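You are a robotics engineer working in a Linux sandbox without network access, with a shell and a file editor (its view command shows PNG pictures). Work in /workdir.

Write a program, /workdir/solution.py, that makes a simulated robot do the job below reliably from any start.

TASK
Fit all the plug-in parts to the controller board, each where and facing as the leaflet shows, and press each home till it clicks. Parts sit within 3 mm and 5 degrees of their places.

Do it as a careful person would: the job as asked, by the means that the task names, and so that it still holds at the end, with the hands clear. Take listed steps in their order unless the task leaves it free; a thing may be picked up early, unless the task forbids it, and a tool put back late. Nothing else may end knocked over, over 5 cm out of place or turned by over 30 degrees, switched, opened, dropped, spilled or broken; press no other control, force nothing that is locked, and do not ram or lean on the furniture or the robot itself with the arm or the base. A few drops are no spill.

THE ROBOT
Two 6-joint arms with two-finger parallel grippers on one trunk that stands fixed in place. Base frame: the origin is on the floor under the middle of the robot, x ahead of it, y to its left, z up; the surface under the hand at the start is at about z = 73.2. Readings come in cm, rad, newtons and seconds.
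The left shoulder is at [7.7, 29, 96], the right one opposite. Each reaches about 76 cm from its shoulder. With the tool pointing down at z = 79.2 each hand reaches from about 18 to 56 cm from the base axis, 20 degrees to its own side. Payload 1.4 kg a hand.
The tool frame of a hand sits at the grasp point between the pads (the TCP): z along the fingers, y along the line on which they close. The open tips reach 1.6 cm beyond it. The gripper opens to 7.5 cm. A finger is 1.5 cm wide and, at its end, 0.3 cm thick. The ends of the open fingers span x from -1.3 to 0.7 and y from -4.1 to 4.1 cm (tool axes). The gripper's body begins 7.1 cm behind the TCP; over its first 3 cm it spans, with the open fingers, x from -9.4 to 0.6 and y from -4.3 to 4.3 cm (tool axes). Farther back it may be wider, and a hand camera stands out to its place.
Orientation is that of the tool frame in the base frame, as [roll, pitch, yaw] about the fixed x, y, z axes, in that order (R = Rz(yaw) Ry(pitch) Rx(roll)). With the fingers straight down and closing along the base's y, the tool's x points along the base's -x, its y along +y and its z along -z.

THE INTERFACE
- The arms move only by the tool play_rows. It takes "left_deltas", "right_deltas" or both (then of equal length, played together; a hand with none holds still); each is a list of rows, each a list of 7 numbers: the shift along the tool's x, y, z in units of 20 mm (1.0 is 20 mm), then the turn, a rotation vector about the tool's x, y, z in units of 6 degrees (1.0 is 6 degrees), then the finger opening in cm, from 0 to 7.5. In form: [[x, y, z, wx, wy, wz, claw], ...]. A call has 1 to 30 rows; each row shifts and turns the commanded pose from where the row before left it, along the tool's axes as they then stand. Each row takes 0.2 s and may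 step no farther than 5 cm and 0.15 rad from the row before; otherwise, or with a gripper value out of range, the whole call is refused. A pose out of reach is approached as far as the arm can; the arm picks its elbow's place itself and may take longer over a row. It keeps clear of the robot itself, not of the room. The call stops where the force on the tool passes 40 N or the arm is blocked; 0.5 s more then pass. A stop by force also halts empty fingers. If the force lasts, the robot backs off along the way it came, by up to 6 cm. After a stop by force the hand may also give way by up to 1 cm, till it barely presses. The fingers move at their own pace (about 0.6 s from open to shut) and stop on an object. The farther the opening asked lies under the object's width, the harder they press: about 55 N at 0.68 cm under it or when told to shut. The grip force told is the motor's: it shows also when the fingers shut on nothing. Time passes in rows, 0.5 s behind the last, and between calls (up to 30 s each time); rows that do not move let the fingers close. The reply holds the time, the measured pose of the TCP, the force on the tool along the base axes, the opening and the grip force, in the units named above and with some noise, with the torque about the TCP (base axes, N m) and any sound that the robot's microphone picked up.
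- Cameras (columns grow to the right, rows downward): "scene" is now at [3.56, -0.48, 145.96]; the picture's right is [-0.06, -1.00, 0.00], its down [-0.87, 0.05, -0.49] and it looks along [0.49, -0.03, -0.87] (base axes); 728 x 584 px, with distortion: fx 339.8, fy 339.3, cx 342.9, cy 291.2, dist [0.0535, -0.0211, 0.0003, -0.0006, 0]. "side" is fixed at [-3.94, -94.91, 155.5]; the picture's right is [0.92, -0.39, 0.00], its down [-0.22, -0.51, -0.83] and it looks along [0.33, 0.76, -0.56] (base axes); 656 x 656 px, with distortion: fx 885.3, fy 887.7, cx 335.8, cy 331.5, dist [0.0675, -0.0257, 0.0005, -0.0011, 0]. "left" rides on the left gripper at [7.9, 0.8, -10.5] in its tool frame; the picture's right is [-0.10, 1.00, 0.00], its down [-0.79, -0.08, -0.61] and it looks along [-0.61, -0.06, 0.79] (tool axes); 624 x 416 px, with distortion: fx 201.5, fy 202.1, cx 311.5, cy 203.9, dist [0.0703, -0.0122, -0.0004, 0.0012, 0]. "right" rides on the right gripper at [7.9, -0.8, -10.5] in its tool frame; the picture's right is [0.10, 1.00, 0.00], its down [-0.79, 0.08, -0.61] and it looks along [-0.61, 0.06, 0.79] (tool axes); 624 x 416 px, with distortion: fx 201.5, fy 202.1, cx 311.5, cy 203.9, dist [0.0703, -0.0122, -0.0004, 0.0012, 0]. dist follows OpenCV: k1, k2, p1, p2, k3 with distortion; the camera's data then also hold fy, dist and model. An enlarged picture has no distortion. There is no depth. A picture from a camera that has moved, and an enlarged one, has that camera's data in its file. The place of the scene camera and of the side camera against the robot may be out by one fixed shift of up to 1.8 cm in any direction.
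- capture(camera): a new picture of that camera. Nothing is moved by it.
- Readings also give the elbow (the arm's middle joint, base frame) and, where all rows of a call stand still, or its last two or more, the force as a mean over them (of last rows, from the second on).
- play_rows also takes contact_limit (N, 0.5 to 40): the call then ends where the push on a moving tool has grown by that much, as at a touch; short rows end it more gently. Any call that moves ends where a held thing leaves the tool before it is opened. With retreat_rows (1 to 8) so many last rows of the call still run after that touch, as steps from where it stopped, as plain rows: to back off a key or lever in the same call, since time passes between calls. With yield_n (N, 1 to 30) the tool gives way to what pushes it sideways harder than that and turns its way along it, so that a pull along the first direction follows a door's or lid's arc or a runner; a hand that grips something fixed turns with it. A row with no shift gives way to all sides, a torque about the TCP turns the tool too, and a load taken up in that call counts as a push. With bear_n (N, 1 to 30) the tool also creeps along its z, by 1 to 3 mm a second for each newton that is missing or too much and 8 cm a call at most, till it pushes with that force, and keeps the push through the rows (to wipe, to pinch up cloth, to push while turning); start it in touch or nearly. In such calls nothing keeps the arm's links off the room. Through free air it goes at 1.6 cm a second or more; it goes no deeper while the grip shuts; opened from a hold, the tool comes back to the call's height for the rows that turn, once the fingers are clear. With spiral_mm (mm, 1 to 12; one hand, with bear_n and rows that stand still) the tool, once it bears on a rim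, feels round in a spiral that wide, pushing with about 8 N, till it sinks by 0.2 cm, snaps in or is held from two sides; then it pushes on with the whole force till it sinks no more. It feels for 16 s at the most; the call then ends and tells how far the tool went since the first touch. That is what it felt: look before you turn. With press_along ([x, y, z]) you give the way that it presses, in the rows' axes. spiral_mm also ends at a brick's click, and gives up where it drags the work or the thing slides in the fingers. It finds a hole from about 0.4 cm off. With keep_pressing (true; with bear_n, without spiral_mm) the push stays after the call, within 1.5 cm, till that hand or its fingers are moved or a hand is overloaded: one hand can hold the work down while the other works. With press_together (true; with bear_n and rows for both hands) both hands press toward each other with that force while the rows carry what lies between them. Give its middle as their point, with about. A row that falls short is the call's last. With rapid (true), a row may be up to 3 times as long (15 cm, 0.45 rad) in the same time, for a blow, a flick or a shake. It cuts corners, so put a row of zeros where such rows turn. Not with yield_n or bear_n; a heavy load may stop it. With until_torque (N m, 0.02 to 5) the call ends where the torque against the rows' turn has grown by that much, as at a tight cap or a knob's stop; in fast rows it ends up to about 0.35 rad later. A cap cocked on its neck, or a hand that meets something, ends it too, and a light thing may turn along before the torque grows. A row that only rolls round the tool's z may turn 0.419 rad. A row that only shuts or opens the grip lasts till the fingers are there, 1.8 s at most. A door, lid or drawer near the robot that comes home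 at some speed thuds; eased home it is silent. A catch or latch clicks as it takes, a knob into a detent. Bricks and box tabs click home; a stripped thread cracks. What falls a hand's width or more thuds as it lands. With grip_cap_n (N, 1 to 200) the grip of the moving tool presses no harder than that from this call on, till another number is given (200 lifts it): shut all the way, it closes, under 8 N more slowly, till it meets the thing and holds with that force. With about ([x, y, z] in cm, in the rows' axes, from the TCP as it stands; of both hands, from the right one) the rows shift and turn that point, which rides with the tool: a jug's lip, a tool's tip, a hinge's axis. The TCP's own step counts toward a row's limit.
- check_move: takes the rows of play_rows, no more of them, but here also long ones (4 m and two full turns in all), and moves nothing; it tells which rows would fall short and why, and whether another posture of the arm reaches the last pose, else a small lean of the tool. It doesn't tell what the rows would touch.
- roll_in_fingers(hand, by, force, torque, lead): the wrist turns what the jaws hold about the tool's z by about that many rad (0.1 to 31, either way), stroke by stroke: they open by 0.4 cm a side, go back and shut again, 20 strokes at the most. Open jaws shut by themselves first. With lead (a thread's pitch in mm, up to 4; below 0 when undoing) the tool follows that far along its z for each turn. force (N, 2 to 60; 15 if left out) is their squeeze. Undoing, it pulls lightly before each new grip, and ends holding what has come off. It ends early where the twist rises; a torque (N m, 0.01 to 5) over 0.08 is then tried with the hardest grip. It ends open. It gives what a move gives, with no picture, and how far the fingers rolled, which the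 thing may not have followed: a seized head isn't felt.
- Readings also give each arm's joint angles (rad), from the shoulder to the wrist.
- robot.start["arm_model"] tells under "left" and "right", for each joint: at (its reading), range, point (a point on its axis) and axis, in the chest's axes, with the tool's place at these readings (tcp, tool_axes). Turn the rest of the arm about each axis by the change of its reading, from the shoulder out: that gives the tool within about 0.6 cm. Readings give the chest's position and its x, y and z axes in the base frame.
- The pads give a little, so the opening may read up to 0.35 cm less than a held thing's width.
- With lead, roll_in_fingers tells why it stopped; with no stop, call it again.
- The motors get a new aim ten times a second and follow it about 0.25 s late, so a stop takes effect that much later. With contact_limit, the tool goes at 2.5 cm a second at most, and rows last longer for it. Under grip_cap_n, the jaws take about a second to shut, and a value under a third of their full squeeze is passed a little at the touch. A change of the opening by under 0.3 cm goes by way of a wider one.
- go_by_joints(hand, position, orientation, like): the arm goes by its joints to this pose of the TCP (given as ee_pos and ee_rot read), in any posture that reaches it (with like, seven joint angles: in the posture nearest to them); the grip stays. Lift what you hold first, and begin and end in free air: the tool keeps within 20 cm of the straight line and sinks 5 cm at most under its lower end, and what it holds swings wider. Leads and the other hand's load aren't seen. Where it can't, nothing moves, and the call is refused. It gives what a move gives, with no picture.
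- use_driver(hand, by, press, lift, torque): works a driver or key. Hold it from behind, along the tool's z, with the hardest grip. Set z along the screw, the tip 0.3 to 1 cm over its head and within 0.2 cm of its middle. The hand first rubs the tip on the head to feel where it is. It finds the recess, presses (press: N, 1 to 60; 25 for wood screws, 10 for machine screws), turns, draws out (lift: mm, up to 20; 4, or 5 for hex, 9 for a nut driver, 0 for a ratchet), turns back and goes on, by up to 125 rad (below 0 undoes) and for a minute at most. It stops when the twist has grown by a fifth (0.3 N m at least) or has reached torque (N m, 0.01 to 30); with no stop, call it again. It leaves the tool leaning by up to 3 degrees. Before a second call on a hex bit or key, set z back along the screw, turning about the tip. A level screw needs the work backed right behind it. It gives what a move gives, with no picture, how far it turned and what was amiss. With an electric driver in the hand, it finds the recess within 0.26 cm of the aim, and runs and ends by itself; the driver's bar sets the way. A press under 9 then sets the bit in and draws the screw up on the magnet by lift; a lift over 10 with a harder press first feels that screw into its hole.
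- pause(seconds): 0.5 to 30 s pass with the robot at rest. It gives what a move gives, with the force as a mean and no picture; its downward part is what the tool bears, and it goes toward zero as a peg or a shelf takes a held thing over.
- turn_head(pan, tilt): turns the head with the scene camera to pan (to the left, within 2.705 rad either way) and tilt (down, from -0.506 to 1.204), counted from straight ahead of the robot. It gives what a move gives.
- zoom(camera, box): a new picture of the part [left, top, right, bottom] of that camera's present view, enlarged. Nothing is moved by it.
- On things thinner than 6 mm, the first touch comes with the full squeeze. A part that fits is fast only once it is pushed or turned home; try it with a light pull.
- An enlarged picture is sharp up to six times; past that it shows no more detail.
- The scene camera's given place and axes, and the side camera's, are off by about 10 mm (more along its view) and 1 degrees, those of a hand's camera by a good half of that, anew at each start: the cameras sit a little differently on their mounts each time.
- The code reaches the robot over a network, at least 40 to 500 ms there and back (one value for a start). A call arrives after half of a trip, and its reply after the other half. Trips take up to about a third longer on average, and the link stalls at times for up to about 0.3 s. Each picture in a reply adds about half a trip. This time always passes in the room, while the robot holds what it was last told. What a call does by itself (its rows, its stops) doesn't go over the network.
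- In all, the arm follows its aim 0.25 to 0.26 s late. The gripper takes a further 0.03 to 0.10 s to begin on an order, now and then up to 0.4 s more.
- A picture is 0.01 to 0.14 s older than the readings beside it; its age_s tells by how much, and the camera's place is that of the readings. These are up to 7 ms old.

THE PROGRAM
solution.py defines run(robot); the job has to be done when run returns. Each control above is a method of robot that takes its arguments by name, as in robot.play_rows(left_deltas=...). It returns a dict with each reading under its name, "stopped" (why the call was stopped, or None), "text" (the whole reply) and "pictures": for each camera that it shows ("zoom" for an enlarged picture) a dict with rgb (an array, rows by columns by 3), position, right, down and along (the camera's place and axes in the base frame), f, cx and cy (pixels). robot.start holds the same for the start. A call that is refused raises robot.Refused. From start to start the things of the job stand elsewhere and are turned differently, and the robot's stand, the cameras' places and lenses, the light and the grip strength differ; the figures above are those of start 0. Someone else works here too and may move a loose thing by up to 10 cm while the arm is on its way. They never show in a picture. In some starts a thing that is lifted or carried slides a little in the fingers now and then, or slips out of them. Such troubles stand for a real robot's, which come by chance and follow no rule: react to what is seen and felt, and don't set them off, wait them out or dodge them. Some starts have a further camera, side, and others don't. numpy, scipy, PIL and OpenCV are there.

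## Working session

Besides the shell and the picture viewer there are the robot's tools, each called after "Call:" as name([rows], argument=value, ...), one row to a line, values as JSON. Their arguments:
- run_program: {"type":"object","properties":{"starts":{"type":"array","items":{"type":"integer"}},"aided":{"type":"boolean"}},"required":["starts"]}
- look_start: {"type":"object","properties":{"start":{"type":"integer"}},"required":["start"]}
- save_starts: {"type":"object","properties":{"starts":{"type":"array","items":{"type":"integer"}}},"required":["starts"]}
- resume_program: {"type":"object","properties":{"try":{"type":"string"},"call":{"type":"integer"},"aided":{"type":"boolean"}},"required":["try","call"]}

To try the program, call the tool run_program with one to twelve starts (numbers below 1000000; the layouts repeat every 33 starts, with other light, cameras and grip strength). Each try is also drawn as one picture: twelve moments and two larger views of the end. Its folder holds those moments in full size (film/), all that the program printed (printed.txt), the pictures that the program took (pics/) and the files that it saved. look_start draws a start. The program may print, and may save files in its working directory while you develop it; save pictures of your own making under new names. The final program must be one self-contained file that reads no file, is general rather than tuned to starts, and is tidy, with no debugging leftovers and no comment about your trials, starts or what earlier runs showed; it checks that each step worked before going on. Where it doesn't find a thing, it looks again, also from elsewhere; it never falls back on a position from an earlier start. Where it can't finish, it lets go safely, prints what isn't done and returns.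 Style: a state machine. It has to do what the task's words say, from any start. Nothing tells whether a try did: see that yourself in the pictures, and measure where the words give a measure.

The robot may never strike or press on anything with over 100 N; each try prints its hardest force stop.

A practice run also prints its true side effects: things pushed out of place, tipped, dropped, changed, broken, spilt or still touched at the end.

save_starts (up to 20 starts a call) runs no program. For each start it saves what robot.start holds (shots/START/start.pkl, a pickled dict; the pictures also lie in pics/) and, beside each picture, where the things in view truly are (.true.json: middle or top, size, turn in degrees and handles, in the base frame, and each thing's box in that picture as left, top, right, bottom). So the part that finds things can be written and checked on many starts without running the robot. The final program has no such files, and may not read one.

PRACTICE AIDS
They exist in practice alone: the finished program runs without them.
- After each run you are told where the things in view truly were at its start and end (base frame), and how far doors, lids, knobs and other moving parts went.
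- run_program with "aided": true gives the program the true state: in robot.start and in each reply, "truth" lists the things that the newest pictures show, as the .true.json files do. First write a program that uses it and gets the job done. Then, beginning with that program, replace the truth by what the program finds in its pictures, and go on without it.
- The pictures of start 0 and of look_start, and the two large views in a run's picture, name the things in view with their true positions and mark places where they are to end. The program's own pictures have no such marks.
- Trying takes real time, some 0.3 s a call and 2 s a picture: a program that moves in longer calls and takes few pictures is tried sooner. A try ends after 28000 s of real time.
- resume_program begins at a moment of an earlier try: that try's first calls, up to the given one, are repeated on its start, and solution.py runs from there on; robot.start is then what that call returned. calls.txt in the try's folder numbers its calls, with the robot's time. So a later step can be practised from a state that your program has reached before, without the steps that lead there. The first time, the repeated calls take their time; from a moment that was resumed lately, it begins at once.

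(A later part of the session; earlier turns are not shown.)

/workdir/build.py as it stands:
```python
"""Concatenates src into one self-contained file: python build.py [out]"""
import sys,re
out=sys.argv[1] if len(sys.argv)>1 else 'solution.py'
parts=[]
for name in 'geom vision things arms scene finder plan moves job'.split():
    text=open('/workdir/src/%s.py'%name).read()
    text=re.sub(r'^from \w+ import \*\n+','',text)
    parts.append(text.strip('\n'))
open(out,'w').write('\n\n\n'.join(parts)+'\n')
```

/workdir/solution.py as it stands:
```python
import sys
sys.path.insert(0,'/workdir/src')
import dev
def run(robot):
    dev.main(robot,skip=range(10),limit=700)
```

```bash
cd /workdir; cat src/plan.py
```

```text
from finder import *

# ---------------------------------------------------------------- grasps

BACK_OFF = 4.5


class Grasps:
    """Ways to hold a part: the tool's pose G in the part's frame, the middle of the pads' contact there,
    the width held, how poor the hold is, and a family number shared by those that are turned alike."""

    def __init__(self, G, contact, width, cost, family):
        self.G, self.contact, self.width, self.cost, self.family = G, contact, width, cost, family

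    def __len__(self):
        return len(self.G)

    def __getitem__(self, index):
        return Grasps(*(a[index] for a in (self.G, self.contact, self.width, self.cost, self.family)))

    def at(self, G):
        """This single grasp with the tool at another pose."""
        return Grasps(G[None], self.contact, self.width, self.cost, self.family)


def placed_points(T, width, points):
    """The x, y and z of gripper points for each of several tool poses and openings."""
    T = T.astype(np.float32)
    spread = T[:, :3, 1:2] * np.asarray(width, np.float32).reshape(-1, 1, 1) / 2
    return (np.concatenate([T[:, :3, :3], spread], 2) @ points.T + T[:, :3, 3:]).transpose(1, 0, 2)


def tip_places(low, high, axis, R):
    """Places of the TCP for gripping a box along an axis with the tool turned by R, more and less deep."""
    lead = max((k for k in range(3) if k != axis), key=lambda k: abs(R[k, 2]))
    side, way = 3 - axis - lead, np.sign(R[lead, 2])
    corner = max(way * (R[lead, 0] * x + R[lead, 2] * TIP) for x in FINGER[0][1:3])
    pad = R[side] @ (-0.2, 0, TIP - 0.3)
    near = (low if way > 0 else high)[lead]
    extent = high[lead] - low[lead]
    depths = np.unique(np.minimum((0.5, 0.72, 1.0, 1.35), extent - 0.08 if extent > 0.4 else 0.6))
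    places = np.zeros((len(depths), 7, 3))
    places[..., axis] = (low[axis] + high[axis]) / 2
    places[..., lead] = near + way * (depths[:, None] - corner)
    places[..., side] = np.linspace(low[side] - 0.1, high[side] + 0.1, 7) - pad
    return places.reshape(-1, 3)


@functools.lru_cache(None)
def grasps_of(kind):
    pad = np.array([(x, 0, z) for z in np.arange(TIP - 0.04, -0.3, -0.08) for x in np.arange(*finger_section(z)[:2], 0.08)])
    found = []
    for spans, axes in kind.grips:
        low, high = np.array(spans[::2]), np.array(spans[1::2])
        for axis, step, flip in itertools.product(axes, range(24), (-1, 1)):
            across = np.eye(3)[axis]
            R = tool_frame(rot(step * math.pi / 12 * across) @ ((0, 0, -1) if axis < 2 else (0, 1, 0)), flip * across)
            for place in tip_places(low, high, axis, R):
                touching = pad @ R.T + place
                touching = touching[np.all((touching > low) & (touching < high), axis=1)]
                area = len(touching) * 0.08 ** 2
                if area > 0.17:
                    found.append((pose(R, place), touching.mean(0), high[axis] - low[axis], 0.25 / min(area, 1.6),
                                  48 * axis + 2 * step + (flip > 0)))
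    grasps = Grasps(*map(np.array, zip(*found)))
    x, y, z = placed_points(grasps.G, grasps.width + 0.1, np.vstack([TIP_POINTS, BODY_POINTS]))
    clear = np.ones(len(grasps), bool)
    for (x0, y0, z0), (x1, y1, z1) in zip(kind.model.lo, kind.model.hi):
        if min(x1 - x0, y1 - y0) > 0.1:
            clear &= ~((x > x0) & (x < x1) & (y > y0) & (y < y1) & (z > z0) & (z < z1)).any(1)
    return grasps[clear]


def reach_costs(arm, T):
    """How awkward tool poses are for an arm, the way back from them included; infinite out of its reach."""
    behind = T @ pose(None, (0, 0, -BACK_OFF))
    margin = np.minimum(*(joint_margin(arm.solve(P) - arm.errors[OFFSET]) for P in (T, behind)))
    room = np.minimum(*(body_room(arm.hand, P) for P in (T, behind)))
    return np.where((margin > 0.025) & (room > 0.8), 0.05 / np.maximum(margin, 0.025) + 0.8 * np.maximum(4 - room, 0), np.inf)


def slants(T):
    """How far from upright a hand's camera looks at the fingertips, for each tool pose."""
    return np.arccos(np.clip(T[:, 2, :3] @ unit(CAMERA_PLACE - (0, 0, TIP)), -1, 1))


def clearance(relief, T, width, points, margin):
    """How high the lowest of some gripper points is above what lies within a margin of it, for each tool pose."""
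    x, y, z = placed_points(T, width, points)
    return (z - relief.heights_at(x, y, margin)).min(1)


def opening_for(relief, T, width):
    """The widest opening around a part that there is room for."""
    for spare in (1.3, 1.0, 0.75):
        if clearance(relief, T[None], width + spare, TIP_POINTS, 0.3)[0] > -0.1:
            return min(width + spare, 7.5)
    return width + 0.5


# ---------------------------------------------------------------- passing a part from hand to hand

GIVER_SPARE, TAKER_SPARE = 0.6, 0.9
MEETING_TURNS = Rotation.random(4000, random_state=0).as_matrix()


def gripper_gaps(giver, taker, points):
    """For each pair of grasps: the gap between the giver's gripper and some points of the taker's."""
    T = (np.linalg.inv(giver.G)[:, None] @ taker.G).reshape(-1, 4, 4)
    held = np.repeat(giver.width, len(taker)).astype(np.float32)[:, None]
    swept = points.copy()
    swept[:, 1] += np.where(np.abs(points[:, 1]) > 0, points[:, 3] * TAKER_SPARE / 2, 0)
    x, y, z = placed_points(T, np.tile(taker.width, len(giver)), swept)
    beside = np.abs(y) - held / 2
    beside -= np.clip(beside, 0, GIVER_SPARE / 2)
    gaps = [hull.gap(x, beside, z) for hull in FINGER_HULLS[1][:1 if points is TIP_POINTS else 3]]
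    if points is not TIP_POINTS:
        gaps += [hull.gap(x, y, z) for hull in BODY_HULLS]
    return np.min([gap.min(1) for gap in gaps], axis=0).reshape(len(giver), len(taker))


def share_in_sight(model, watcher, holder):
    """How much of a part the camera of one grasp sees past the gripper of another."""
    V = inv(shifted(pose(tool_frame((-0.5, 0, 0.87), (0, 1, 0))), CAMERA_PLACE + (0, 0, -2))) @ inv(watcher.G[0])
    P = apply(V, (model.outline + model.centre) / 2)
    hulls = gripper_hulls(V @ holder.G[0], holder.width[0])
    return np.mean(np.min([hull.depths(place, P / P[:, 2:]) for hull, place in hulls], axis=0) > P[:, 2] - 1.5)


# ---------------------------------------------------------------- what to do next with a part

class Plan:
    """An arm, its grasp, and what it does with the part then: "fit", "put" or "pass" it, with the part at the pose T."""

    def __init__(self, cost=np.inf, arm=None, grasp=None, action=None, T=None, taker=None, taken=None):
        self.cost, self.arm, self.grasp, self.action, self.T = cost, arm, grasp, action, T
        self.taker, self.taken = taker, taken


def cheapest(plans):
    return min(plans, key=lambda plan: plan.cost, default=Plan())


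class Planner:
    """Finds the easiest way of bringing a part to one of its seats, or just out of the way if it isn't due."""

    PUTTING, PASSING = 2.0, 3.0

    def __init__(self, arms, bench, part, others, seats, due):
        self.arms, self.bench, self.part, self.seats, self.due = arms, bench, part, seats, due
        self.relief = bench.relief.with_things(others)
        self.seat_relief = self.relief if due else bench.relief
        self.grasps = grasps_of(part.kind)
        self.fitting = {arm: self.fit_costs(arm, self.grasps).min(0) for arm in arms}
        self.stages, self.rests, self.meetings = {}, {}, {}

    def costs(self, arm, grasps, T, relief=None):
        """How awkward each grasp is for an arm with the part at the pose T; infinite where it can't be had."""
        relief = relief or self.relief
        tools, costs = T @ grasps.G, np.full(len(grasps), np.inf)
        k = np.flatnonzero((tools[:, 2, 2] < -0.55) & (np.abs(tools[:, 2, 1]) < 0.66))
        costs[k] = grasps.cost[k] + reach_costs(arm, tools[k])
        k = k[np.isfinite(costs[k])]
        k = k[clearance(relief, tools[k], grasps.width[k], BODY_POINTS, 0.8) > 0.4]
        tools, (x, y, z) = tools[k], placed_points(tools[k], grasps.width[k], TIP_POINTS)
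        gaps = [(z - relief.heights_at(x, y, margin)).min(1) for margin in (0.1, 0.3, 0.6)]
        found = costs[k] + 0.8 * np.arccos(-np.maximum(tools[:, 2, 2], -1)) ** 2 + 1.2 * (slants(tools) - 0.82) ** 2
        found += np.where(gaps[0] > 0.03, 0, np.where(gaps[0] > -0.25, 4, np.inf)) + 1.2 * (gaps[1] < 0.03) + 0.3 * (gaps[2] < 0.03)
        found += 0.1 * np.linalg.norm((grasps.contact[k] - self.part.model.centre) @ T[:2, :3].T, axis=1)
        found += 2.5 * sum(grasps.family[k] == family for hand, family in self.part.failures if hand is arm)
        costs[:] = np.inf
        costs[k] = found
        return costs

    def fit_costs(self, arm, grasps):
        """The costs of pressing the part into each of its seats."""
        off_centre = np.linalg.norm(grasps.contact[:, :2] - self.part.kind.feet.mean(0)[:2], axis=1)
        edge_on = (np.abs(grasps.G[:, 1, 1]) > 0.7) * (not self.part.kind.stands)
        extra = 0.4 * off_centre + 0.6 * np.maximum(off_centre - 1, 0) + 0.3 * edge_on + 1.0 * np.arccos(np.clip(-grasps.G[:, 2, 2], -1, 1)) ** 2
        extra += 50 * np.maximum(slants(grasps.G) - 0.9, 0) ** 2
        return np.array([self.costs(arm, grasps, shifted(seat, (0, 0, -0.25)), self.seat_relief) + extra for seat in self.seats])

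    def free_places(self, R):
        """Poses in which the part, tilted by R and turned about the upright, lies free on the table."""
        model, bench = self.part.model, self.bench
        free = cv2.distanceTransform((self.relief.heights < bench.table + 0.05).astype(np.uint8), cv2.DIST_L2, 3)
        free = Relief(free * Relief.CELL)
        middles = apply(bench.board.T, np.pad(grid((-30, -17), (31, 16), 2.0).reshape(-1, 2), ((0, 0), (0, 1))))
        middles = middles[middles[:, 0] > 19]
        middles[:, 2] = bench.table - ((model.corners - model.centre) @ R[2]).min()
        body = np.vstack([(model.outline - model.centre) * (share, 1, 1) for share in (0, 0.33, 0.67, 1)])
        places = []
        for yaw in np.arange(8) * math.pi / 4:
            turn = rz(yaw) @ R
            room = free.at(middles[:, None] + body @ turn.T).min(1)
            for arm in self.arms:
                away = np.linalg.norm(middles[:, :2] - (31, 4 * SIDE[arm.hand]), axis=1)
                costs = np.where(room > 1.0, 2.0 / np.clip(room, 1, 5) + 0.03 * away, np.inf)
                costs += 0.2 * (middles[:, 1] * SIDE[arm.hand] < 0)
                for _ in range(2):
                    k = costs.argmin()
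                    if np.isfinite(costs[k]):
                        places.append((costs[k], pose(turn, middles[k] - turn @ model.centre)))
                    costs = np.where(np.linalg.norm(middles - middles[k], axis=1) < 9, np.inf, costs)
        return places

    def stages_for(self, rest):
        """Free places for one way of resting, each with its grasps' costs and the cost of going on from there."""
        if rest not in self.stages:
            self.stages[rest] = []
            for cost, T in self.free_places(self.part.kind.rests[rest]):
                costs = {arm: self.costs(arm, self.grasps, T) for arm in self.arms}
                onward = 12.0
                for arm, other in (self.arms, self.arms[::-1]):
                    passing = costs[arm].min() + self.PASSING + 1 + min(self.fitting[other].min(), self.PUTTING + 4)
                    onward = min(onward, (costs[arm] + self.fitting[arm]).min(), passing if rest else np.inf)
                self.stages[rest].append((T, costs, self.PUTTING + cost + onward))
        return self.stages[rest]

    def usable_rests(self, T):
        """The ways of resting to consider for a part that lay or lies at the pose T."""
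        kind = self.part.kind
        nearest = int(np.argmax([rest[2] @ T[2, :3] for rest in kind.rests]))
        flattest = 1 + int(np.argmin([np.ptp(kind.model.corners @ rest[2]) for rest in kind.rests[1:]]))
        return {0, nearest} if kind.stands else {nearest or flattest, flattest}

    def put_costs(self, arm, grasps, rests):
        """For each grasp the least cost of putting the part down and going on, and the pose in which it does so."""
        stages = [stage for rest in rests for stage in self.stages_for(rest)]
        if not stages:
            return np.full(len(grasps), np.inf), [None] * len(grasps)
        costs = np.array([(known[arm] if grasps is self.grasps else self.costs(arm, grasps, T)) + onward
                          for T, known, onward in stages])
        return costs.min(0), [stages[k][0] for k in costs.argmin(0)]

    def meeting(self, giver, given, taker, taken):
        """The cost of the best pose of the part for passing it between two grasps, and that pose."""
        key = giver.hand, given.family[0], taken.family[0]
        if key not in self.meetings:
            model, found = self.part.model, [(np.inf, None)]
            for middle in ((31, 0, 13), (37, 0, 13), (32, 0, 19), (39, 0, 19), (36, 0, 25)):
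                T = np.tile(np.eye(4), (len(MEETING_TURNS), 1, 1))
                T[:, :3, :3] = MEETING_TURNS
                T[:, :3, 3] = middle - MEETING_TURNS @ model.centre + (0, 0, self.bench.table)
                A, B = T @ given.G[0], T @ taken.G[0]
                k = np.flatnonzero(((A - B)[:, 1] @ (*-WRIST_TO_TCP, 1)) * SIDE[giver.hand] > 13)
                costs = reach_costs(giver, A[k]) + reach_costs(taker, B[k]) + 0.08 * (middle[2] - 13)
                for i in np.argsort(costs)[:20]:
                    P = apply(T[k[i]], model.outline)
                    room = clearance(self.relief, np.array([A[k[i]], B[k[i]]]), 5.0, BODY_POINTS, 2.0).min()
                    if min(room, (P[:, 2] - self.relief.at(P, 2.0)).min()) > 2.5:
                        found.append((costs[i], T[k[i]]))
                        break
            self.meetings[key] = min(found, key=lambda f: f[0])
        return self.meetings[key]

    def passing(self, giver, grasps, before, taker, after, limit):
        """The best plan under a limit that passes the part on, given the costs before and after for each grasp."""
        def families(grasps, costs):
            groups = [np.flatnonzero((grasps.family == f) & np.isfinite(costs)) for f in np.unique(grasps.family[np.isfinite(costs)])]
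            return [(costs[k].min(), grasps[k], costs[k]) for k in groups]

        pairs = [(a[0] + b[0] + self.PASSING, a[1:], b[1:]) for a in families(grasps, before) for b in families(self.grasps, after)
                 if a[1].G[0, :3, 2] @ b[1].G[0, :3, 2] < 0.6]
        best = Plan(limit)
        for least, (given, cost_given), (taken, cost_taken) in sorted(pairs, key=lambda p: p[0])[:400]:
            if least + 0.4 > best.cost:
                break
            if gripper_gaps(given[:1], taken[:1], BODY_POINTS)[0, 0] < -0.8:
                continue
            gaps = gripper_gaps(given, taken, TIP_POINTS)
            costs = np.where(gaps > 0.03, 9 * np.maximum(0.42 - gaps, 0), np.inf) + cost_given[:, None] + cost_taken
            i, j = np.unravel_index(costs.argmin(), costs.shape)
            a, b, cost = given[[i]], taken[[j]], costs[i, j] + self.PASSING
            room = gripper_gaps(a, b, BODY_POINTS)[0, 0]
            cost += 0.8 * max(2.5 - room, 0) + 2.5 * self.part.failures.count((a.family[0], b.family[0]))
            if cost + 0.3 > best.cost or room < 0.8:
                continue
            awkward, T = self.meeting(giver, a, taker, b)
            cost += awkward + 3.0 * (1 - share_in_sight(self.part.model, b, a))
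            if cost < best.cost:
                best = Plan(cost, giver, a, "pass", T, taker, b)
        return best if best.arm else Plan()

    def plan(self, starts, lay):
        """The best plan. starts holds arms, grasps and the costs of getting them; lay is how the part last lay."""
        plans = []
        for arm, grasps, before in starts if self.due else ():
            costs = self.fit_costs(arm, grasps) + before
            seat, k = np.unravel_index(costs.argmin(), costs.shape)
            plans.append(Plan(costs[seat, k], arm, grasps[[k]], "fit", self.seats[seat]))
        least = min(before.min() for _, _, before in starts) + min(costs.min() for costs in self.fitting.values())
        if cheapest(plans).cost < least + 3.0:
            return cheapest(plans)
        rests = self.usable_rests(lay)
        for arm, grasps, before in starts:
            costs, places = self.put_costs(arm, grasps, rests)
            k = np.argmin(costs + before)
            plans.append(Plan(costs[k] + before[k], arm, grasps[[k]], "put", places[k]))
        for arm, grasps, before in starts:
            taker = self.arms[arm is self.arms[0]]
            after = self.put_costs(taker, self.grasps, rests)[0]
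            after = np.minimum(after, self.fitting[taker]) if self.due else after
            plans.append(self.passing(arm, grasps, before, taker, after, cheapest(plans).cost))
        return cheapest(plans)

    def pick_up(self, bias=None):
        """The best plan from where the part lies; bias(arm, grasps) gives further costs."""
        T = self.part.T
        return self.plan([(arm, self.grasps, self.costs(arm, self.grasps, T) + (bias(arm, self.grasps) if bias else 0))
                          for arm in self.arms], T)

    def snatch(self):
        """The best plan that grips the part across whichever way there is room, to set it down in the open."""
        T, model = self.part.T, self.part.model
        points, found = apply(T, model.points(*model.edge_points(0.35)[:2])), []
        low, high = points[:, 2].min(), points[:, 2].max()
        leans, rolls = (-0.45, -0.22, 0, 0.25, 0.5, 0.68, 0.82), (0, -0.25, 0.25, -0.45, 0.45)
        for yaw, lean, roll in itertools.product(np.arange(24) * math.pi / 12, leans, rolls):
            R = rz(yaw) @ rx(roll) @ ry(math.pi - lean)
            for aside in (-0.6, -0.3, 0.0, 0.3, 0.6):
                tip = self.part.middle + aside * rz(yaw)[:, 0]
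                across = points[np.abs((points - tip) @ rz(yaw)[:, 0]) < 1.6] @ R[:, 1]
                width = np.ptp(across)
                drop = (width + 1) / 2 * abs(math.sin(roll))
                tip[2] = max(low + 0.08 + drop, high - 1.3 - drop) + 0.54 * abs(math.sin(lean))
                tip += R[:, 1] * ((across.max() + across.min()) / 2 - tip @ R[:, 1])
                if width < 6.5 and (roll == 0 or tip[2] + drop < high - 0.3):
                    found.append((inv(T) @ pose(R, tip - R @ (-0.09, 0, TIP)), model.centre, width,
                                  1.5 * abs(aside) + width + abs(lean) + 5 * abs(roll), 144 + round(12 * yaw / math.pi)))
        plans, grasps = [], Grasps(*map(np.array, zip(*found)))
        for arm in self.arms:
            costs = self.costs(arm, grasps, T)
            grasp = grasps[[costs.argmin()]]
            plans += [Plan(costs.min() + cost + self.costs(arm, grasp, place)[0], arm, grasp, "drop", place)
                      for cost, place in self.free_places(T[:3, :3])]
        return cheapest(plans)

    def set_down(self, arm, grasp):
        """The best plan that sets a held part down, however it then lies."""
        plans = []
        for lean in (0.0, 0.4):
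            for cost, place in self.free_places(ry(math.pi - lean) @ grasp.G[0, :3, :3].T):
                tool = place @ grasp.G
                place = shifted(place, (0, 0, max(0.1 - clearance(self.relief, tool, grasp.width, TIP_POINTS, 0.1)[0], 0)))
                plans.append(Plan(cost + self.costs(arm, grasp, place)[0], arm, grasp, "drop", place))
        return cheapest(plans)

    def carry_on(self, arm, grasp, lay):
        """The best plan for the part in an arm's grasp."""
        return self.plan([(arm, grasp, np.zeros(1))], lay)


# ---------------------------------------------------------------- the way out for a part that is stuck in the board

class WayOut:
    """The easiest ways between the sockets to the board's edge, in the board's frame."""

    CELL, LOW, HIGH = 0.2, np.array([-14.0, -11.0]), np.array([14.0, 11.0])
    MOVES = [(i, j) for i in (-1, 0, 1) for j in (-1, 0, 1) if i or j]

    def __init__(self, relief, board, size):
        spots = grid(self.LOW, self.HIGH, self.CELL).transpose(1, 0, 2)
        heights = relief.at(apply(board, np.pad(spots, ((0, 0), (0, 0), (0, 1)))), 0.1) - board[2, 3]
        room = cv2.distanceTransform((heights < 0.2).astype(np.uint8), cv2.DIST_L2, 5) * self.CELL
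        below = np.linalg.norm(spots[:, :, None] - STANDOFFS, axis=3).min(2)
        toll = 1 + 25 * np.maximum(1.35 - room, 0) ** 2 + 25 * np.maximum(1.8 - below, 0) ** 2
        self.costs = np.where((np.abs(spots) - BOARD.hi[0, :2]).max(2) > size + 0.6, 0.0, 1e6)
        for _ in range(150):
            for move in self.MOVES:
                self.costs = np.minimum(self.costs, np.roll(self.costs, move, (0, 1)) + toll * math.hypot(*move))

    def heading(self, point):
        """The way to go from a point."""
        start = cell = np.clip(((point[:2] - self.LOW) / self.CELL).round().astype(int), 6, np.array(self.costs.shape) - 7)
        for _ in range(5):
            if self.costs[tuple(cell)] > 0:
                cell = cell + min(self.MOVES, key=lambda move: self.costs[tuple(cell + move)])
        return unit(np.append(cell - start + 0.01 * point[:2] / (9, 6), 0))
```

```bash
cd /workdir; python build.py tmp/sol_built.py; cat src/things.py; cat src/moves.py
```

```text
from vision import *

# ---------------------------------------------------------------- the board and its parts
# Axes of the board and of a fitted part: x to the right, y to the back, z up.
# The board's origin is the middle of its top; a part's is the middle of its pins' ends.

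BOARD_HEIGHT = 2.06
DRIVER_PLACES = (-4.5, -1.5, 1.5, 4.5)


def box(x, y, width, depth, z0, z1, material, weight=1.0):
    return x - width / 2, x + width / 2, y - depth / 2, y + depth / 2, z0, z1, material, weight


def socket(x, y, width, depth, height, slot_width, slot_depth, material):
    wall_x, wall_y = (width - slot_width) / 2, (depth - slot_depth) / 2
    return ([box(x, y + s * (depth - wall_y) / 2, width, wall_y, 0, height, material) for s in (-1, 1)] +
            [box(x + s * (width - wall_x) / 2, y, wall_x, slot_depth, 0, height, material) for s in (-1, 1)])


def board_model():
    boxes = [box(0, 0, 18.0, 12.28, -0.16, 0, "pcb"), box(0, -0.25, 20.9, 14.8, -BOARD_HEIGHT, -1.26, "steel", 0)]
    for s in (-1, 1):
        boxes += [box(11.6 * s, -0.25, 2.3, 2.4, -BOARD_HEIGHT, -1.7, "steel", 0),
                  box(11.75 * s, -0.25, 0.9, 0.9, -1.7, -1.35, "silver", 0), box(7.0 * s, 3.62, 1.41, 1.41, 0, 1.16, "white")]
        boxes += socket(-5.0, -0.374 + 0.888 * s, 5.07, 0.548, 0.79, 4.77, 0.17, "white")
    for x, colour in zip(DRIVER_PLACES, ("blue", "blue", "blue", "purple")):
        for s, material in ((-1, "red"), (1, colour)):
            boxes += socket(x + 0.638 * s, 3.62, 0.544, 2.256, 0.785, 0.19, 1.89, material)
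    boxes.append(box(0.8, -0.27, 1.72, 2.3, 0, 1.06, "white"))
    boxes += socket(5.805, -0.366, 2.8, 0.64, 1.34, 2.53, 0.26, "white")
    for x, width, material in ((-6.6, 2.366, "green"), (-3.41, 1.859, "orange"), (-0.505, 1.343, "grey")):
        boxes += socket(x, -4.576, width, 1.027, 1.064, width - 0.342, 0.685, material)
    for x in (3.0, 6.407):
        boxes += socket(x, -4.566, 1.865, 0.526, 0.86, 1.55, 0.21, "white") + [box(x, -4.566, 0.3, 0.21, 0, 0.86, "white")]
    return Model(boxes)


def driver_model(colour):
    boxes = [box(0, 0, 1.515, 2.03, 0.86, 1.015, colour), (-0.7575, -0.425, -1.015, 1.015, 1.015, 1.15, "red"),
             box(0.15, 0, 1.1, 1.38, 1.015, 1.34, colour)]
    boxes += [box(0.15 + 0.2465 * i, 0, 0.114, 1.38, 1.34, 2.32, colour) for i in range(-2, 3)]
    for s, material in ((-1, "red"), (1, "black")):
        boxes.append(box(0.635 * s, 0, 0.25, 2.03, 0.61, 0.86, material))
        boxes += [box(0.635 * s, 0.254 * (i - 3.5), 0.064, 0.064, 0, 0.61, "gold", 0.4) for i in range(8)]
    return Model(boxes)


def processor_model():
    boxes = [box(0, 0, 5.1, 2.11, 0.87, 1.03, "blue"), (-2.01, 0.78, -0.83, 0.83, 1.03, 1.79, "silver"),
             (1.12, 2.44, -0.8, 0.8, 1.03, 1.22, "white")]
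    for s in (-1, 1):
        boxes.append(box(0, 0.889 * s, 4.85, 0.25, 0.62, 0.87, "black"))
        boxes += [box(0.254 * (i - 9), 0.889 * s, 0.064, 0.064, 0, 0.62, "gold", 0.3) for i in range(19)]
    return Model(boxes)


def relay_model():
    return Model([box(0, 0, 1.53, 2.25, 0.92, 3.4, "yellow"), box(0, 0.735, 1.35, 0.543, 3.3, 3.404, "black"),
                  box(0, -0.63, 0.5, 0.08, 0, 0.92, "gold", 0.5)] +
                 [box(0.407 * s, 0.59, 0.08, 0.467, 0, 0.92, "gold", 0.5) for s in (-1, 1)])


def card_model():
    return Model([box(0, 0, 2.4, 0.206, 0, 3.2, "black"), (-1.045, 1.045, -0.107, 0, 1.35, 3.09, "white")])


def plug_model(poles, colour):
    boxes = [box(0, 0, 0.5 * poles + 0.09, 1.48, 0.79, 2.05, colour), box(0, 0.14, 0.5 * poles - 0.06, 0.61, 0, 0.79, colour)]
    for x in 0.5 * (np.arange(poles) - (poles - 1) / 2):
        boxes += [box(x, 0.332, 0.345, 0.52, 2.0, 2.054, "black"), box(x, -0.74, 0.3, 0.04, 1.43, 1.72, "silver", 0.1)]
    return Model(boxes)


def fuse_model(colour):
    return Model([box(0, 0, 1.87, 0.39, 0.68, 1.8, colour), box(0, 0, 1.9, 0.48, 1.8, 1.93, colour)] +
                 [box(0.48 * s, 0, 0.51, 0.065, 0, 0.68, "silver") for s in (-1, 1)])


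def bridge_model():
    boxes = [box(0, 0, 15.4, 4.35, 2.77, 3.12, "orange")]
    for s in (-1, 1):
        boxes += [box(7.0 * s, 0, 1.3, 2.15, 0.92, 2.77, "orange"), box(7.0 * s, 0, 0.5, 0.5, 0, 0.92, "orange", 0.3),
                  box(2.61 * s, 0, 3.93, 3.93, 3.12, 4.08, "black")]
    return Model(boxes)


def resting_turns(model):
    """The turns that lay a model on each side on which it can lie."""
    volumes = (model.hi - model.lo).prod(1)
    middle = volumes @ (model.lo + model.hi) / 2 / volumes.sum()
    planes = ConvexHull(model.corners).equations
    gaps = -(planes[:, :3] @ middle + planes[:, 3])
    downs = [np.array([0.0, 0.0, -1.0])]
    for k in np.argsort(gaps):
        down = planes[k, :3]
        if (gaps[k] * planes[:, :3] @ down - gaps).max() < 1e-6 and max(down @ d for d in downs) < 0.98:
            downs.append(down)
    return [tool_frame(-down, np.eye(3)[1 if abs(down[1]) < 0.7 else 2]).T for down in downs]


class Kind:
    """A kind of part: its shape, how deep it goes into its socket and where it may be gripped.

    A grip is a box (x0, x1, y0, y1, z0, z1) and the axes along which the fingers may close on it.
    give is about how far it sinks into its socket under a light push."""

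    def __init__(self, name, model, depth, grips, reversible=False, give=0.15):
        self.name, self.model, self.depth, self.grips = name, model, depth, grips
        self.reversible, self.give = reversible, give
        areas = np.sort(model.hi - model.lo, axis=1)[:, 1:].prod(1)
        shares = np.bincount(model.material, areas) / areas.sum()
        self.colour = shares.argmax()
        self.shares = {m: share for m, share in enumerate(shares) if share > 0.07}
        self.drab = np.ptp(COLOURS[self.colour]) < 20
        self.rests = resting_turns(model)
        self.feet = model.corners[model.corners[:, 2] < 0.01]
        self.stands = np.ptp(self.feet[:, 1]) > 0.55


def driver_kind(colour):
    return Kind(colour + " driver", driver_model(colour), 0.61,
                [((-0.4, 0.7, -0.69, 0.69, 1.15, 2.32), (0, 1)), ((-0.7575, 0.7575, -1.015, 1.015, 0.55, 1.1), (0, 1))])


def plug_kind(poles, colour):
    half = 0.25 * poles + 0.045
    return Kind(colour + " plug", plug_model(poles, colour), 0.8, [((-half, half, -0.74, 0.74, 0.79, 2.05), (0, 1))])


def fuse_kind(colour):
    return Kind(colour + " fuse", fuse_model(colour), 0.68, [((-0.95, 0.95, -0.24, 0.24, 0.68, 1.93), (0, 1))], True)


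BOARD = board_model()
STANDOFFS = np.array([(8.5 * s, 5.65 * t) for s in (-1, 1) for t in (-1, 1)])
KINDS = {kind.name: kind for kind in (
    driver_kind("blue"), driver_kind("purple"),
    Kind("processor", processor_model(), 0.62,
         [((-2.01, 0.78, -0.83, 0.83, 1.03, 1.79), (1,)), ((-2.0, 2.0, -1.055, 1.055, 0.55, 1.03), (1,))]),
    Kind("relay", relay_model(), 0.92, [((-0.765, 0.765, -1.125, 1.125, 0.92, 3.4), (0, 1))]),
    Kind("card", card_model(), 1.15, [((-1.2, 1.2, -0.107, 0.107, 0.0, 3.2), (0, 1))], give=0.45),
    plug_kind(4, "green"), plug_kind(3, "orange"), plug_kind(2, "grey"), fuse_kind("red"), fuse_kind("green"),
    Kind("bridge", bridge_model(), 0.92,
         [((-5.2, 5.2, -2.175, 2.175, 2.77, 3.12), (1,))] +
         [((x - 1.965, x + 1.965, -1.965, 1.965, low, 4.08), (axis,)) for x in (-2.61, 2.61) for low, axis in ((3.12, 1), (2.77, 2))],
         True))}

# The leaflet's steps in their order: the place's name, the part, and where its origin ends on the board.
STEPS = (
    ("X", "blue driver", (-4.5, 3.62, 0.175)), ("Y", "blue driver", (-1.5, 3.62, 0.175)),
    ("Z", "blue driver", (1.5, 3.62, 0.175)), ("E", "purple driver", (4.5, 3.62, 0.175)),
    ("CPU", "processor", (-5.0, -0.374, 0.17)), ("HEAT", "relay", (0.8, -0.32, 0.14)),
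    ("CARD", "card", (5.805, -0.366, 0.19)), ("POWER", "green plug", (-6.6, -4.716, 0.26)),
    ("BED", "orange plug", (-3.41, -4.716, 0.26)), ("FAN", "grey plug", (-0.505, -4.716, 0.26)),
    ("10 A", "red fuse", (3.0, -4.566, 0.18)), ("30 A", "green fuse", (6.407, -4.566, 0.18)),
    ("posts", "bridge", (0.0, 3.62, 0.24)))


def board_with(steps):
    """The board's model with the parts of these steps in their places, less their pins."""
    boxes = list(BOARD.boxes)
    for _, name, place in steps:
        boxes += [(*(np.array(b[:6]) + np.repeat(place, 2)), *b[6:]) for b in KINDS[name].model.boxes if b[5] > KINDS[name].depth]
    return Model(boxes)


# ---------------------------------------------------------------- the gripper (tool axes)

TIP = 1.6
# Sections through a finger: z, the least and the greatest x, and its thickness behind the pad.
FINGER = ((1.6, -0.63, 0.45, 0.3), (0.0, -1.94, 0.5, 0.51), (-1.4, -3.2, 0.54, 0.74), (-3.5, -5.5, 0.6, 1.6),
          (-4.6, -9.4, 0.65, 2.4), (-5.7, -9.4, 0.7, 2.6))
# The outline of a finger as the hand's own camera sees it.
FINGER_OUTLINE = np.array([(-2.41, 0, -0.7), (-1.94, 0, 0), (-1.43, 0, 0.6), (-0.61, 0, 1.58), (0.32, 0, 1.6),
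                           (0.4, 0.13, 1.6), (0.4, 0.24, 1.6), (0.45, 0.3, 1.39), (0.5, 0.51, 0),
                           (0.54, 0.74, -1.38), (0.6, 1.59, -3.5)])


class Hull:
    """The convex hull of some points, grown by a margin."""

    def __init__(self, points, margin=0.0):
        planes = np.unique(ConvexHull(points).equations.round(4), axis=0)
        self.normals, self.levels = planes[:, :3], margin - planes[:, 3]

    def depths(self, C, rays):
        room = self.levels - self.normals @ inv(C)[:3, 3]
        rate = rays @ C[:3, :3] @ self.normals.T
        reach = room / np.where(np.abs(rate) < 1e-9, 1e-9, rate)
        near, far = np.where(rate < 0, reach, 0).max(1), np.where(rate >= 0, reach, np.inf).min(1)
        return np.where(near < far, near, np.inf)

    def gap(self, x, y, z):
        """About how far points lie outside."""
        gap = -np.inf
        for (a, b, c), level in zip(self.normals.tolist(), self.levels.tolist()):
            gap = np.maximum(gap, a * x + b * y + c * z - level)
        return gap


def finger_hulls(side):
    corners = [[(x, side * y, z) for x in (x0, x1) for y in (0, thick)] for z, x0, x1, thick in FINGER]
    return [Hull(sum(corners[:3], []), 0.04), Hull(sum(corners[2:4], []), 0.1), Hull(sum(corners[3:], []), 0.1)]


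def finger_section(z):
    """A finger's least and greatest x and its thickness at z."""
    table = np.array(FINGER)[::-1]
    return [np.interp(z, table[:, 0], table[:, k]) for k in (1, 2, 3)]


def finger_points(levels, spacing):
    """Points on both fingers, as x, y, z and the side (-1 or 1) to which they move with the opening."""
    points = []
    for z in levels:
        x0, x1, thick = finger_section(z)
        points += [(x, side * y, z, side) for x in np.linspace(x0, x1, int((x1 - x0) / spacing) + 2)
                   for y in (0, thick) for side in (-1, 1)]
    return np.array(points, np.float32)


def ring(x, z, radius):
    return np.array([(x + radius * math.cos(a), radius * math.sin(a), z) for a in np.arange(8) * math.pi / 4])


FINGER_HULLS = {side: finger_hulls(side) for side in (-1, 1)}
PALM = np.array([(x, y, z) for x in np.linspace(-9.4, 0.7, 7) for y in np.linspace(-4.5, 4.5, 6) for z in (-5.7, -8.5)])
WRIST = np.vstack([ring(-4.4, -12, 2.9), ring(-4.4, -16.5, 4.5), ring(-4.4, -21, 4.5)])
CAMERA_BLOCK = np.vstack([(6.7, -2.2, -13.2) + CORNERS * (3.0, 4.4, 3.2), [(3.5, -1.5, -9.5), (3.5, 1.5, -9.5)]])
BODY_HULLS = [Hull(points, 0.1) for points in (PALM, WRIST, CAMERA_BLOCK)]
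TIP_POINTS = finger_points((1.6, 1.25, 0.8, 0.3, -0.4, -1.4), 0.42)
BODY_POINTS = np.vstack([finger_points((-2.4, -3.5, -4.6), 1.6),
                         np.pad(np.vstack([PALM, WRIST, CAMERA_BLOCK]), ((0, 0), (0, 1)))]).astype(np.float32)
CAMERA_PLACE = np.array([7.9, 0.0, -10.5])


def gripper_hulls(T, width):
    """The hulls of a gripper at a pose, each with its own pose."""
    return [(hull, T) for hull in BODY_HULLS] + [(hull, T @ pose(None, (0, side * width / 2, 0)))
                                                 for side in (-1, 1) for hull in FINGER_HULLS[side]]
from plan import *

# ---------------------------------------------------------------- moves and looks that the job's states share

PARK = np.array([-0.8, -0.1, 1.75, 1.25, 0.0, 0.0])
TRAVEL_HEIGHT = 9.0
UP = np.array([0.0, 0.0, 1.0])
ALL_POINTS = np.vstack([TIP_POINTS[::4], BODY_POINTS])


class Trouble(Exception):
    """A step has not worked; the job lets go and looks afresh."""


def back(T, distance):
    return T @ pose(None, (0, 0, -distance))


def alike(tools, tool):
    """Which of some tool poses a hand reaches from another one by a small move."""
    return ((tools[:, :3, :3] * tool[:3, :3]).sum((1, 2)) > 2.6) & (np.linalg.norm(tools[:, :3, 3] - tool[:3, 3], axis=1) < 4.5)


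def within_limits(arm, q):
    low, high = JOINT_LOW + arm.errors[OFFSET] + 0.03, JOINT_HIGH + arm.errors[OFFSET] - 0.03
    low[2] = 0.2 - FOREARM_BEND
    return np.clip(q, low, high)


def room_along(arm, other, relief, path, load):
    """The least room that a gripper and its load (points in tool axes) have along a way through joint angles."""
    tools = np.array([forward(arm.hand, a + (b - a) * s) for a, b in zip(path, path[1:])
                      for s in np.linspace(0, 1, int(np.abs(b - a).max() / 0.05) + 2)])
    points = np.vstack([ALL_POINTS, np.pad(load, ((0, 0), (0, 1)))]).astype(np.float32)
    x, y, z = placed_points(inv(other.tool) @ tools, arm.claw, points)
    gaps = [hull.gap(x, y, z) for hull in BODY_HULLS] + [hull.gap(x, np.abs(y) - other.width / 2, z) for hull in FINGER_HULLS[1]]
    return min(clearance(relief, tools, arm.claw, points, 1.0).min(), np.min(gaps), body_room(arm.hand, tools).min())


def travel(arm, other, relief, table, goal, load=np.zeros((0, 3)), **options):
    """Go to a tool pose, over the things on the table and round the other gripper."""
    def above(T, height):
        return within_limits(arm, arm.solve(shifted(T, UP * max(table + height - T[2, 3], 0))))

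    start, end, ways = arm.joints, within_limits(arm, arm.solve(goal)), []
    for cost, height in enumerate((0, TRAVEL_HEIGHT, TRAVEL_HEIGHT + 4, TRAVEL_HEIGHT + 9)):
        a, b = above(arm.tool, height), above(goal, height)
        ways.append((cost, [a, b]))
        for extra, detour in enumerate(((0, -0.25, 0.1), (-0.25, -0.25, 0.2), (-0.5, -0.5, 0.3))):
            ways.append((cost + extra + 1.5, [a, (a + b) / 2 + (*detour, 0, 0, 0), b]))
    enough = min(2.5, *(room_along(arm, other, relief, [q, q], load) - 0.2 for q in (start, end)))
    best = -np.inf, None
    for _, way in sorted(ways, key=lambda w: w[0]):
        path = [start] + [q for q in way if min(np.abs(q - start).max(), np.abs(q - end).max()) > 0.02] + [end]
        inner = [start + (path[1] - start) * min(1, 0.12 / np.abs(path[1] - start).max()), *path[1:-1],
                 end + (path[-2] - end) * min(1, 0.12 / np.abs(path[-2] - end).max())] if np.abs(end - start).max() > 0.3 else None
        room = room_along(arm, other, relief, path, load) - enough
        if inner is not None:
            room = min(room, room_along(arm, other, relief, inner, load) - min(enough + 1.0, 2.5))
        best = max(best, (room, path), key=lambda found: found[0])
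        if room >= 0:
            break
    arm.move(best[1][1:], **options)


def views_of(arm, relief, point, distance):
    """Tool poses from which a hand's camera has a point before it: the easiest one, then with joints as unlike as may be."""
    views = []
    for yaw, lean, side in itertools.product(np.radians(np.arange(-150, 151, 30)), (-0.35, 0, 0.35), (-0.35, 0, 0.35)):
        R = rz(yaw) @ ry(math.pi - lean) @ rx(side)
        T = pose(R, point - R @ apply(arm.mount, (0, 0, distance)) + R[:, 0] * 4)
        q = arm.solve(T)
        room = min(clearance(relief, T[None], 7.5, ALL_POINTS, 4.0)[0], body_room(arm.hand, T))
        if joint_margin(q) > 0.15 and room > 0.18 * distance:
            views.append((T, q))
    chosen = []
    while views and len(chosen) < 7:
        merits = [min((np.linalg.norm((q - p) * (1, 1, 1, 1, 1, 0.5)) for _, p in chosen), default=joint_margin(q) - 0.2 * abs(q[5]))
                  for _, q in views]
        chosen.append(views.pop(int(np.argmax(merits))))
    return [T for T, _ in chosen]


def zoom_for(model, distance):
    return float(np.clip(0.8 * distance / (model.radius + 2.0), 2.0, 4.5))


def locate(arm, part, bench, others):
    """A part's pose as a hand's camera sees it near its expected place; None if it isn't there."""
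    distance = np.linalg.norm(part.middle - arm.camera()[:3, 3])
    picture = arm.look(part.middle, zoom_for(part.model, distance))
    camera, model, known = arm.camera(), part.model, bench.things + others
    V = inv(camera)
    start = camera @ best_shift(model, picture, V @ part.T, 1.2 * picture.f / distance)
    middle = apply(start, model.centre)
    search = Search(part.kind, picture, camera, picture.project(apply(V, middle)), bench, known)
    found = [search.polish(T, False) for T in (start, turned(start, math.pi * start[:3, 2], middle))]
    found[0].score += 0.04
    if max(s.score for s in found) < 1.25 - 0.3 * part.kind.drab or max(s.edges for s in found) < 0.72:
        sweep = Sweep(picture, camera, bench, others, distance)
        for pixel in [picture.project(apply(V, part.middle))] + list(sweep.pixels(part.kind, False))[:2]:
            search = Search(part.kind, picture, camera, pixel, bench, known)
            found.append(search.polish(search.best()[0].T, False))
            found[-1].score -= 0.06 + 0.03 * np.linalg.norm(apply(found[-1].T, model.centre) - part.middle)
    best = max(found, key=lambda s: s.score)
    part.score = best.score
    return best.T if best.score > 0.75 else None


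class Hold:
    """A part in an arm's fingers, with its pose C as fitted in that hand's camera.

    A picture tells the part's distance poorly. belief weighs the errors that it may have, by how the part touched down."""

    ERRORS = np.linspace(-0.8, 0.8, 81)
    UNTOUCHED = 1 / (1 + ((ERRORS + 0.05) / 0.2) ** 2) ** 1.5
    SLIPS = ([((0, 0, 0), farther) for farther in (0, -0.4, 0.4)] +
             [((0, s * angle, 0), 0) for angle in (0.1, 0.22, 0.4, 0.6) for s in (-1, 1)] +
             [(0.18 * s * np.eye(3)[k], 0) for k in (0, 2) for s in (-1, 1)])

    def __init__(self, arm, part, grasp, T):
        """T is where the part was as the fingers closed; they square it up and bring it to their middle."""
        self.arm, self.part, self.grasp, self.lay = arm, part, grasp, part.T
        P = inv(arm.tool) @ T
        contact = apply(P, grasp.contact[0])
        across = P[:3, :3] @ grasp.G[0, :3, 1]
        P = shifted(turned(P, np.cross(across, (0, 1, 0)), contact), (0, -contact[1], 0))
        self.C = self.anchor = inv(arm.camera_on_tool()) @ P
        self.width, self.support, self.belief, self.centred = arm.width, None, self.UNTOUCHED, None

    @property
    def sight_line(self):
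        return unit(apply(self.C, self.part.model.centre))

    @property
    def error(self):
        return self.ERRORS[self.belief.argmax()]

    @property
    def in_camera(self):
        return shifted(self.C, self.sight_line * self.error)

    @property
    def T(self):
        return self.arm.camera() @ self.in_camera

    @property
    def G(self):
        """The tool's pose in the part's frame."""
        return inv(self.arm.camera_on_tool() @ self.in_camera)

    @property
    def load(self):
        return apply(inv(self.G), self.part.model.outline)

    def touches(self, rim):
        """Take in that the pins stand on a socket's rim, in its mouth or beside it. Gives the chance of the mouth."""
        kind, V = self.part.kind, inv(rim) @ self.arm.camera()
        misses = apply(V @ self.C, kind.feet) - kind.feet + self.ERRORS[:, None, None] * (V[:3, :3] @ self.sight_line)
        sunk, aside = -misses[..., 2].min(1), np.abs(misses[..., :2]).max((1, 2))
        self.centred = 1 / (1 + (aside / 0.115) ** 6)
        on_rim = 1 / (1 + (sunk / 0.07) ** 2) ** 1.5
        entered = 1 / (1 + (np.minimum(sunk, 0) / 0.04) ** 4) / (1 + (np.maximum(sunk, 0) / kind.give) ** 2)
        self.weigh(self.centred * entered + (1 - self.centred) * (on_rim + 0.1 * (sunk > 0) * (aside > 0.25)))
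        return self.centred @ self.belief / self.belief.sum()

    def weigh(self, likelihood):
        belief = self.belief * (likelihood + 0.02)
        self.belief = 0.97 * belief / belief.max() + 0.03 * self.UNTOUCHED

    def firmness(self, turn, shift):
        """The information that the pads give: they let the part turn and slide only in their own plane."""
        R = np.kron(np.eye(2), self.arm.camera_on_tool()[:3, :3])
        return R.T @ information((0.02, turn, 0.02), (shift, 0.08, shift)) @ R

    def see(self, picture):
        """Follow the part in a picture of its hand's camera. False if it isn't in the fingers."""
        model, views, tool = self.part.model, [(picture, np.eye(4))], inv(self.arm.camera_on_tool())
        best = fit(model, views, self.C, (7, 4, 3, 2, 2), (self.anchor, self.firmness(0.03, 0.15)))
        if self.support is None or best.support < 0.85 * self.support:
            contact, reach = apply(self.C, self.grasp.contact[0]), 0.7 * picture.f / 14
            for turn, farther in self.SLIPS:
                start = shifted(turned(self.C, tool[:3, :3] @ turn, contact), farther * self.sight_line)
                start = best_shift(model, picture, start, reach)
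                start = shifted(start, -tool[:3, 1] * (tool[:3, 1] @ (apply(start, self.grasp.contact[0]) - contact)) * 0.5)
                got = fit(model, views, start, (7, 4, 3, 2, 2), (start, self.firmness(0.08, 0.25)))
                if got.support > best.support + 0.04 and got.count > 0.5 * best.count:
                    best, self.anchor, self.belief = got, got.T, self.UNTOUCHED
                if best.support > 0.7:
                    break
            if self.support is None:
                self.anchor = best.T
            self.support = best.support
        self.C = best.T
        picture.blockers.append((model, self.C))
        return best.support > 0.33 and self.arm.holds(self.width)


def passed_in(picture, C, hold, reach):
    """The fitted pose of a part that the other hand holds, within reach of the pose C in this picture."""
    model, fingers = hold.part.model, picture.blockers
    picture.blockers = fingers + gripper_hulls(C @ hold.G, hold.arm.width)
    C = best_shift(model, picture, C, reach * picture.f / 17)
    picture.blockers = fingers + gripper_hulls(C @ hold.G, hold.arm.width)
    return fit(model, [(picture, np.eye(4))], C, (7, 4, 3, 2, 2), (C, information(0.02, 0.25)))


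def board_in(model, picture, C, place, reach):
    """The board's fitted pose in a hand's picture. It is turned as in C, with its point place likely within reach of there."""
    fits = []
    for radius in np.array([reach, 1.5]) * picture.f / apply(C, place)[2]:
        start = shifted(C, apply(best_shift(model, picture, C, radius), place) - apply(C, place))
        fits.append(fit(model, [(picture, np.eye(4))], start, (6, 4, 2.5, 2), (start, information(0.005, 0.25))))
        if fits[-1].support > 0.5:
            break
    return max(fits, key=lambda got: got.support)


def land(hold, rim):
    """Bring the pins over the socket with the wrist, and lower them onto it with the shoulder alone.

    Gives the joint angles at the touch."""
    arm, span = hold.arm, np.linalg.norm(hold.part.kind.feet, axis=1).max()

    def outlook():
        T = hold.T
        J, axes = point_jacobian(arm.hand, arm.joints, T[:3, 3]), arm_chain(arm.hand, arm.joints)[2]
        J = np.vstack([J, span * axes[:, 2]])
        off = np.append(T[:3, 3] - rim[:3, 3], span * rotvec(T @ inv(rim))[2])
        fall = J[:, 1] / J[2, 1]
        return (off - fall * off[2])[[0, 1, 3]], (J - np.outer(fall, J[2]))[[0, 1, 3]], off[2] / J[2, 1], J[2, 1]

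    def wanted():
        miss, slide = outlook()[:2]
        change = np.zeros(6)
        change[3:] = np.linalg.solve(slide[:, 3:], -miss)
        return np.where(np.abs(change) * np.linalg.norm(slide, axis=0) > 0.045, change, 0)

    arm.creep(wanted, 6)
    height, rate = outlook()[2:]
    q = arm.joints - height * np.eye(6)[1]
    aim = arm.stance.read + np.clip(arm.aim - arm.stance.read, *(0.6 * arm.lag))
    aim[1] = arm.motor_angles(q)[1] + arm.lead(q, np.ones(6))[1] - 0.5 / rate
    arm.play([aim] * 2)
    return q
```

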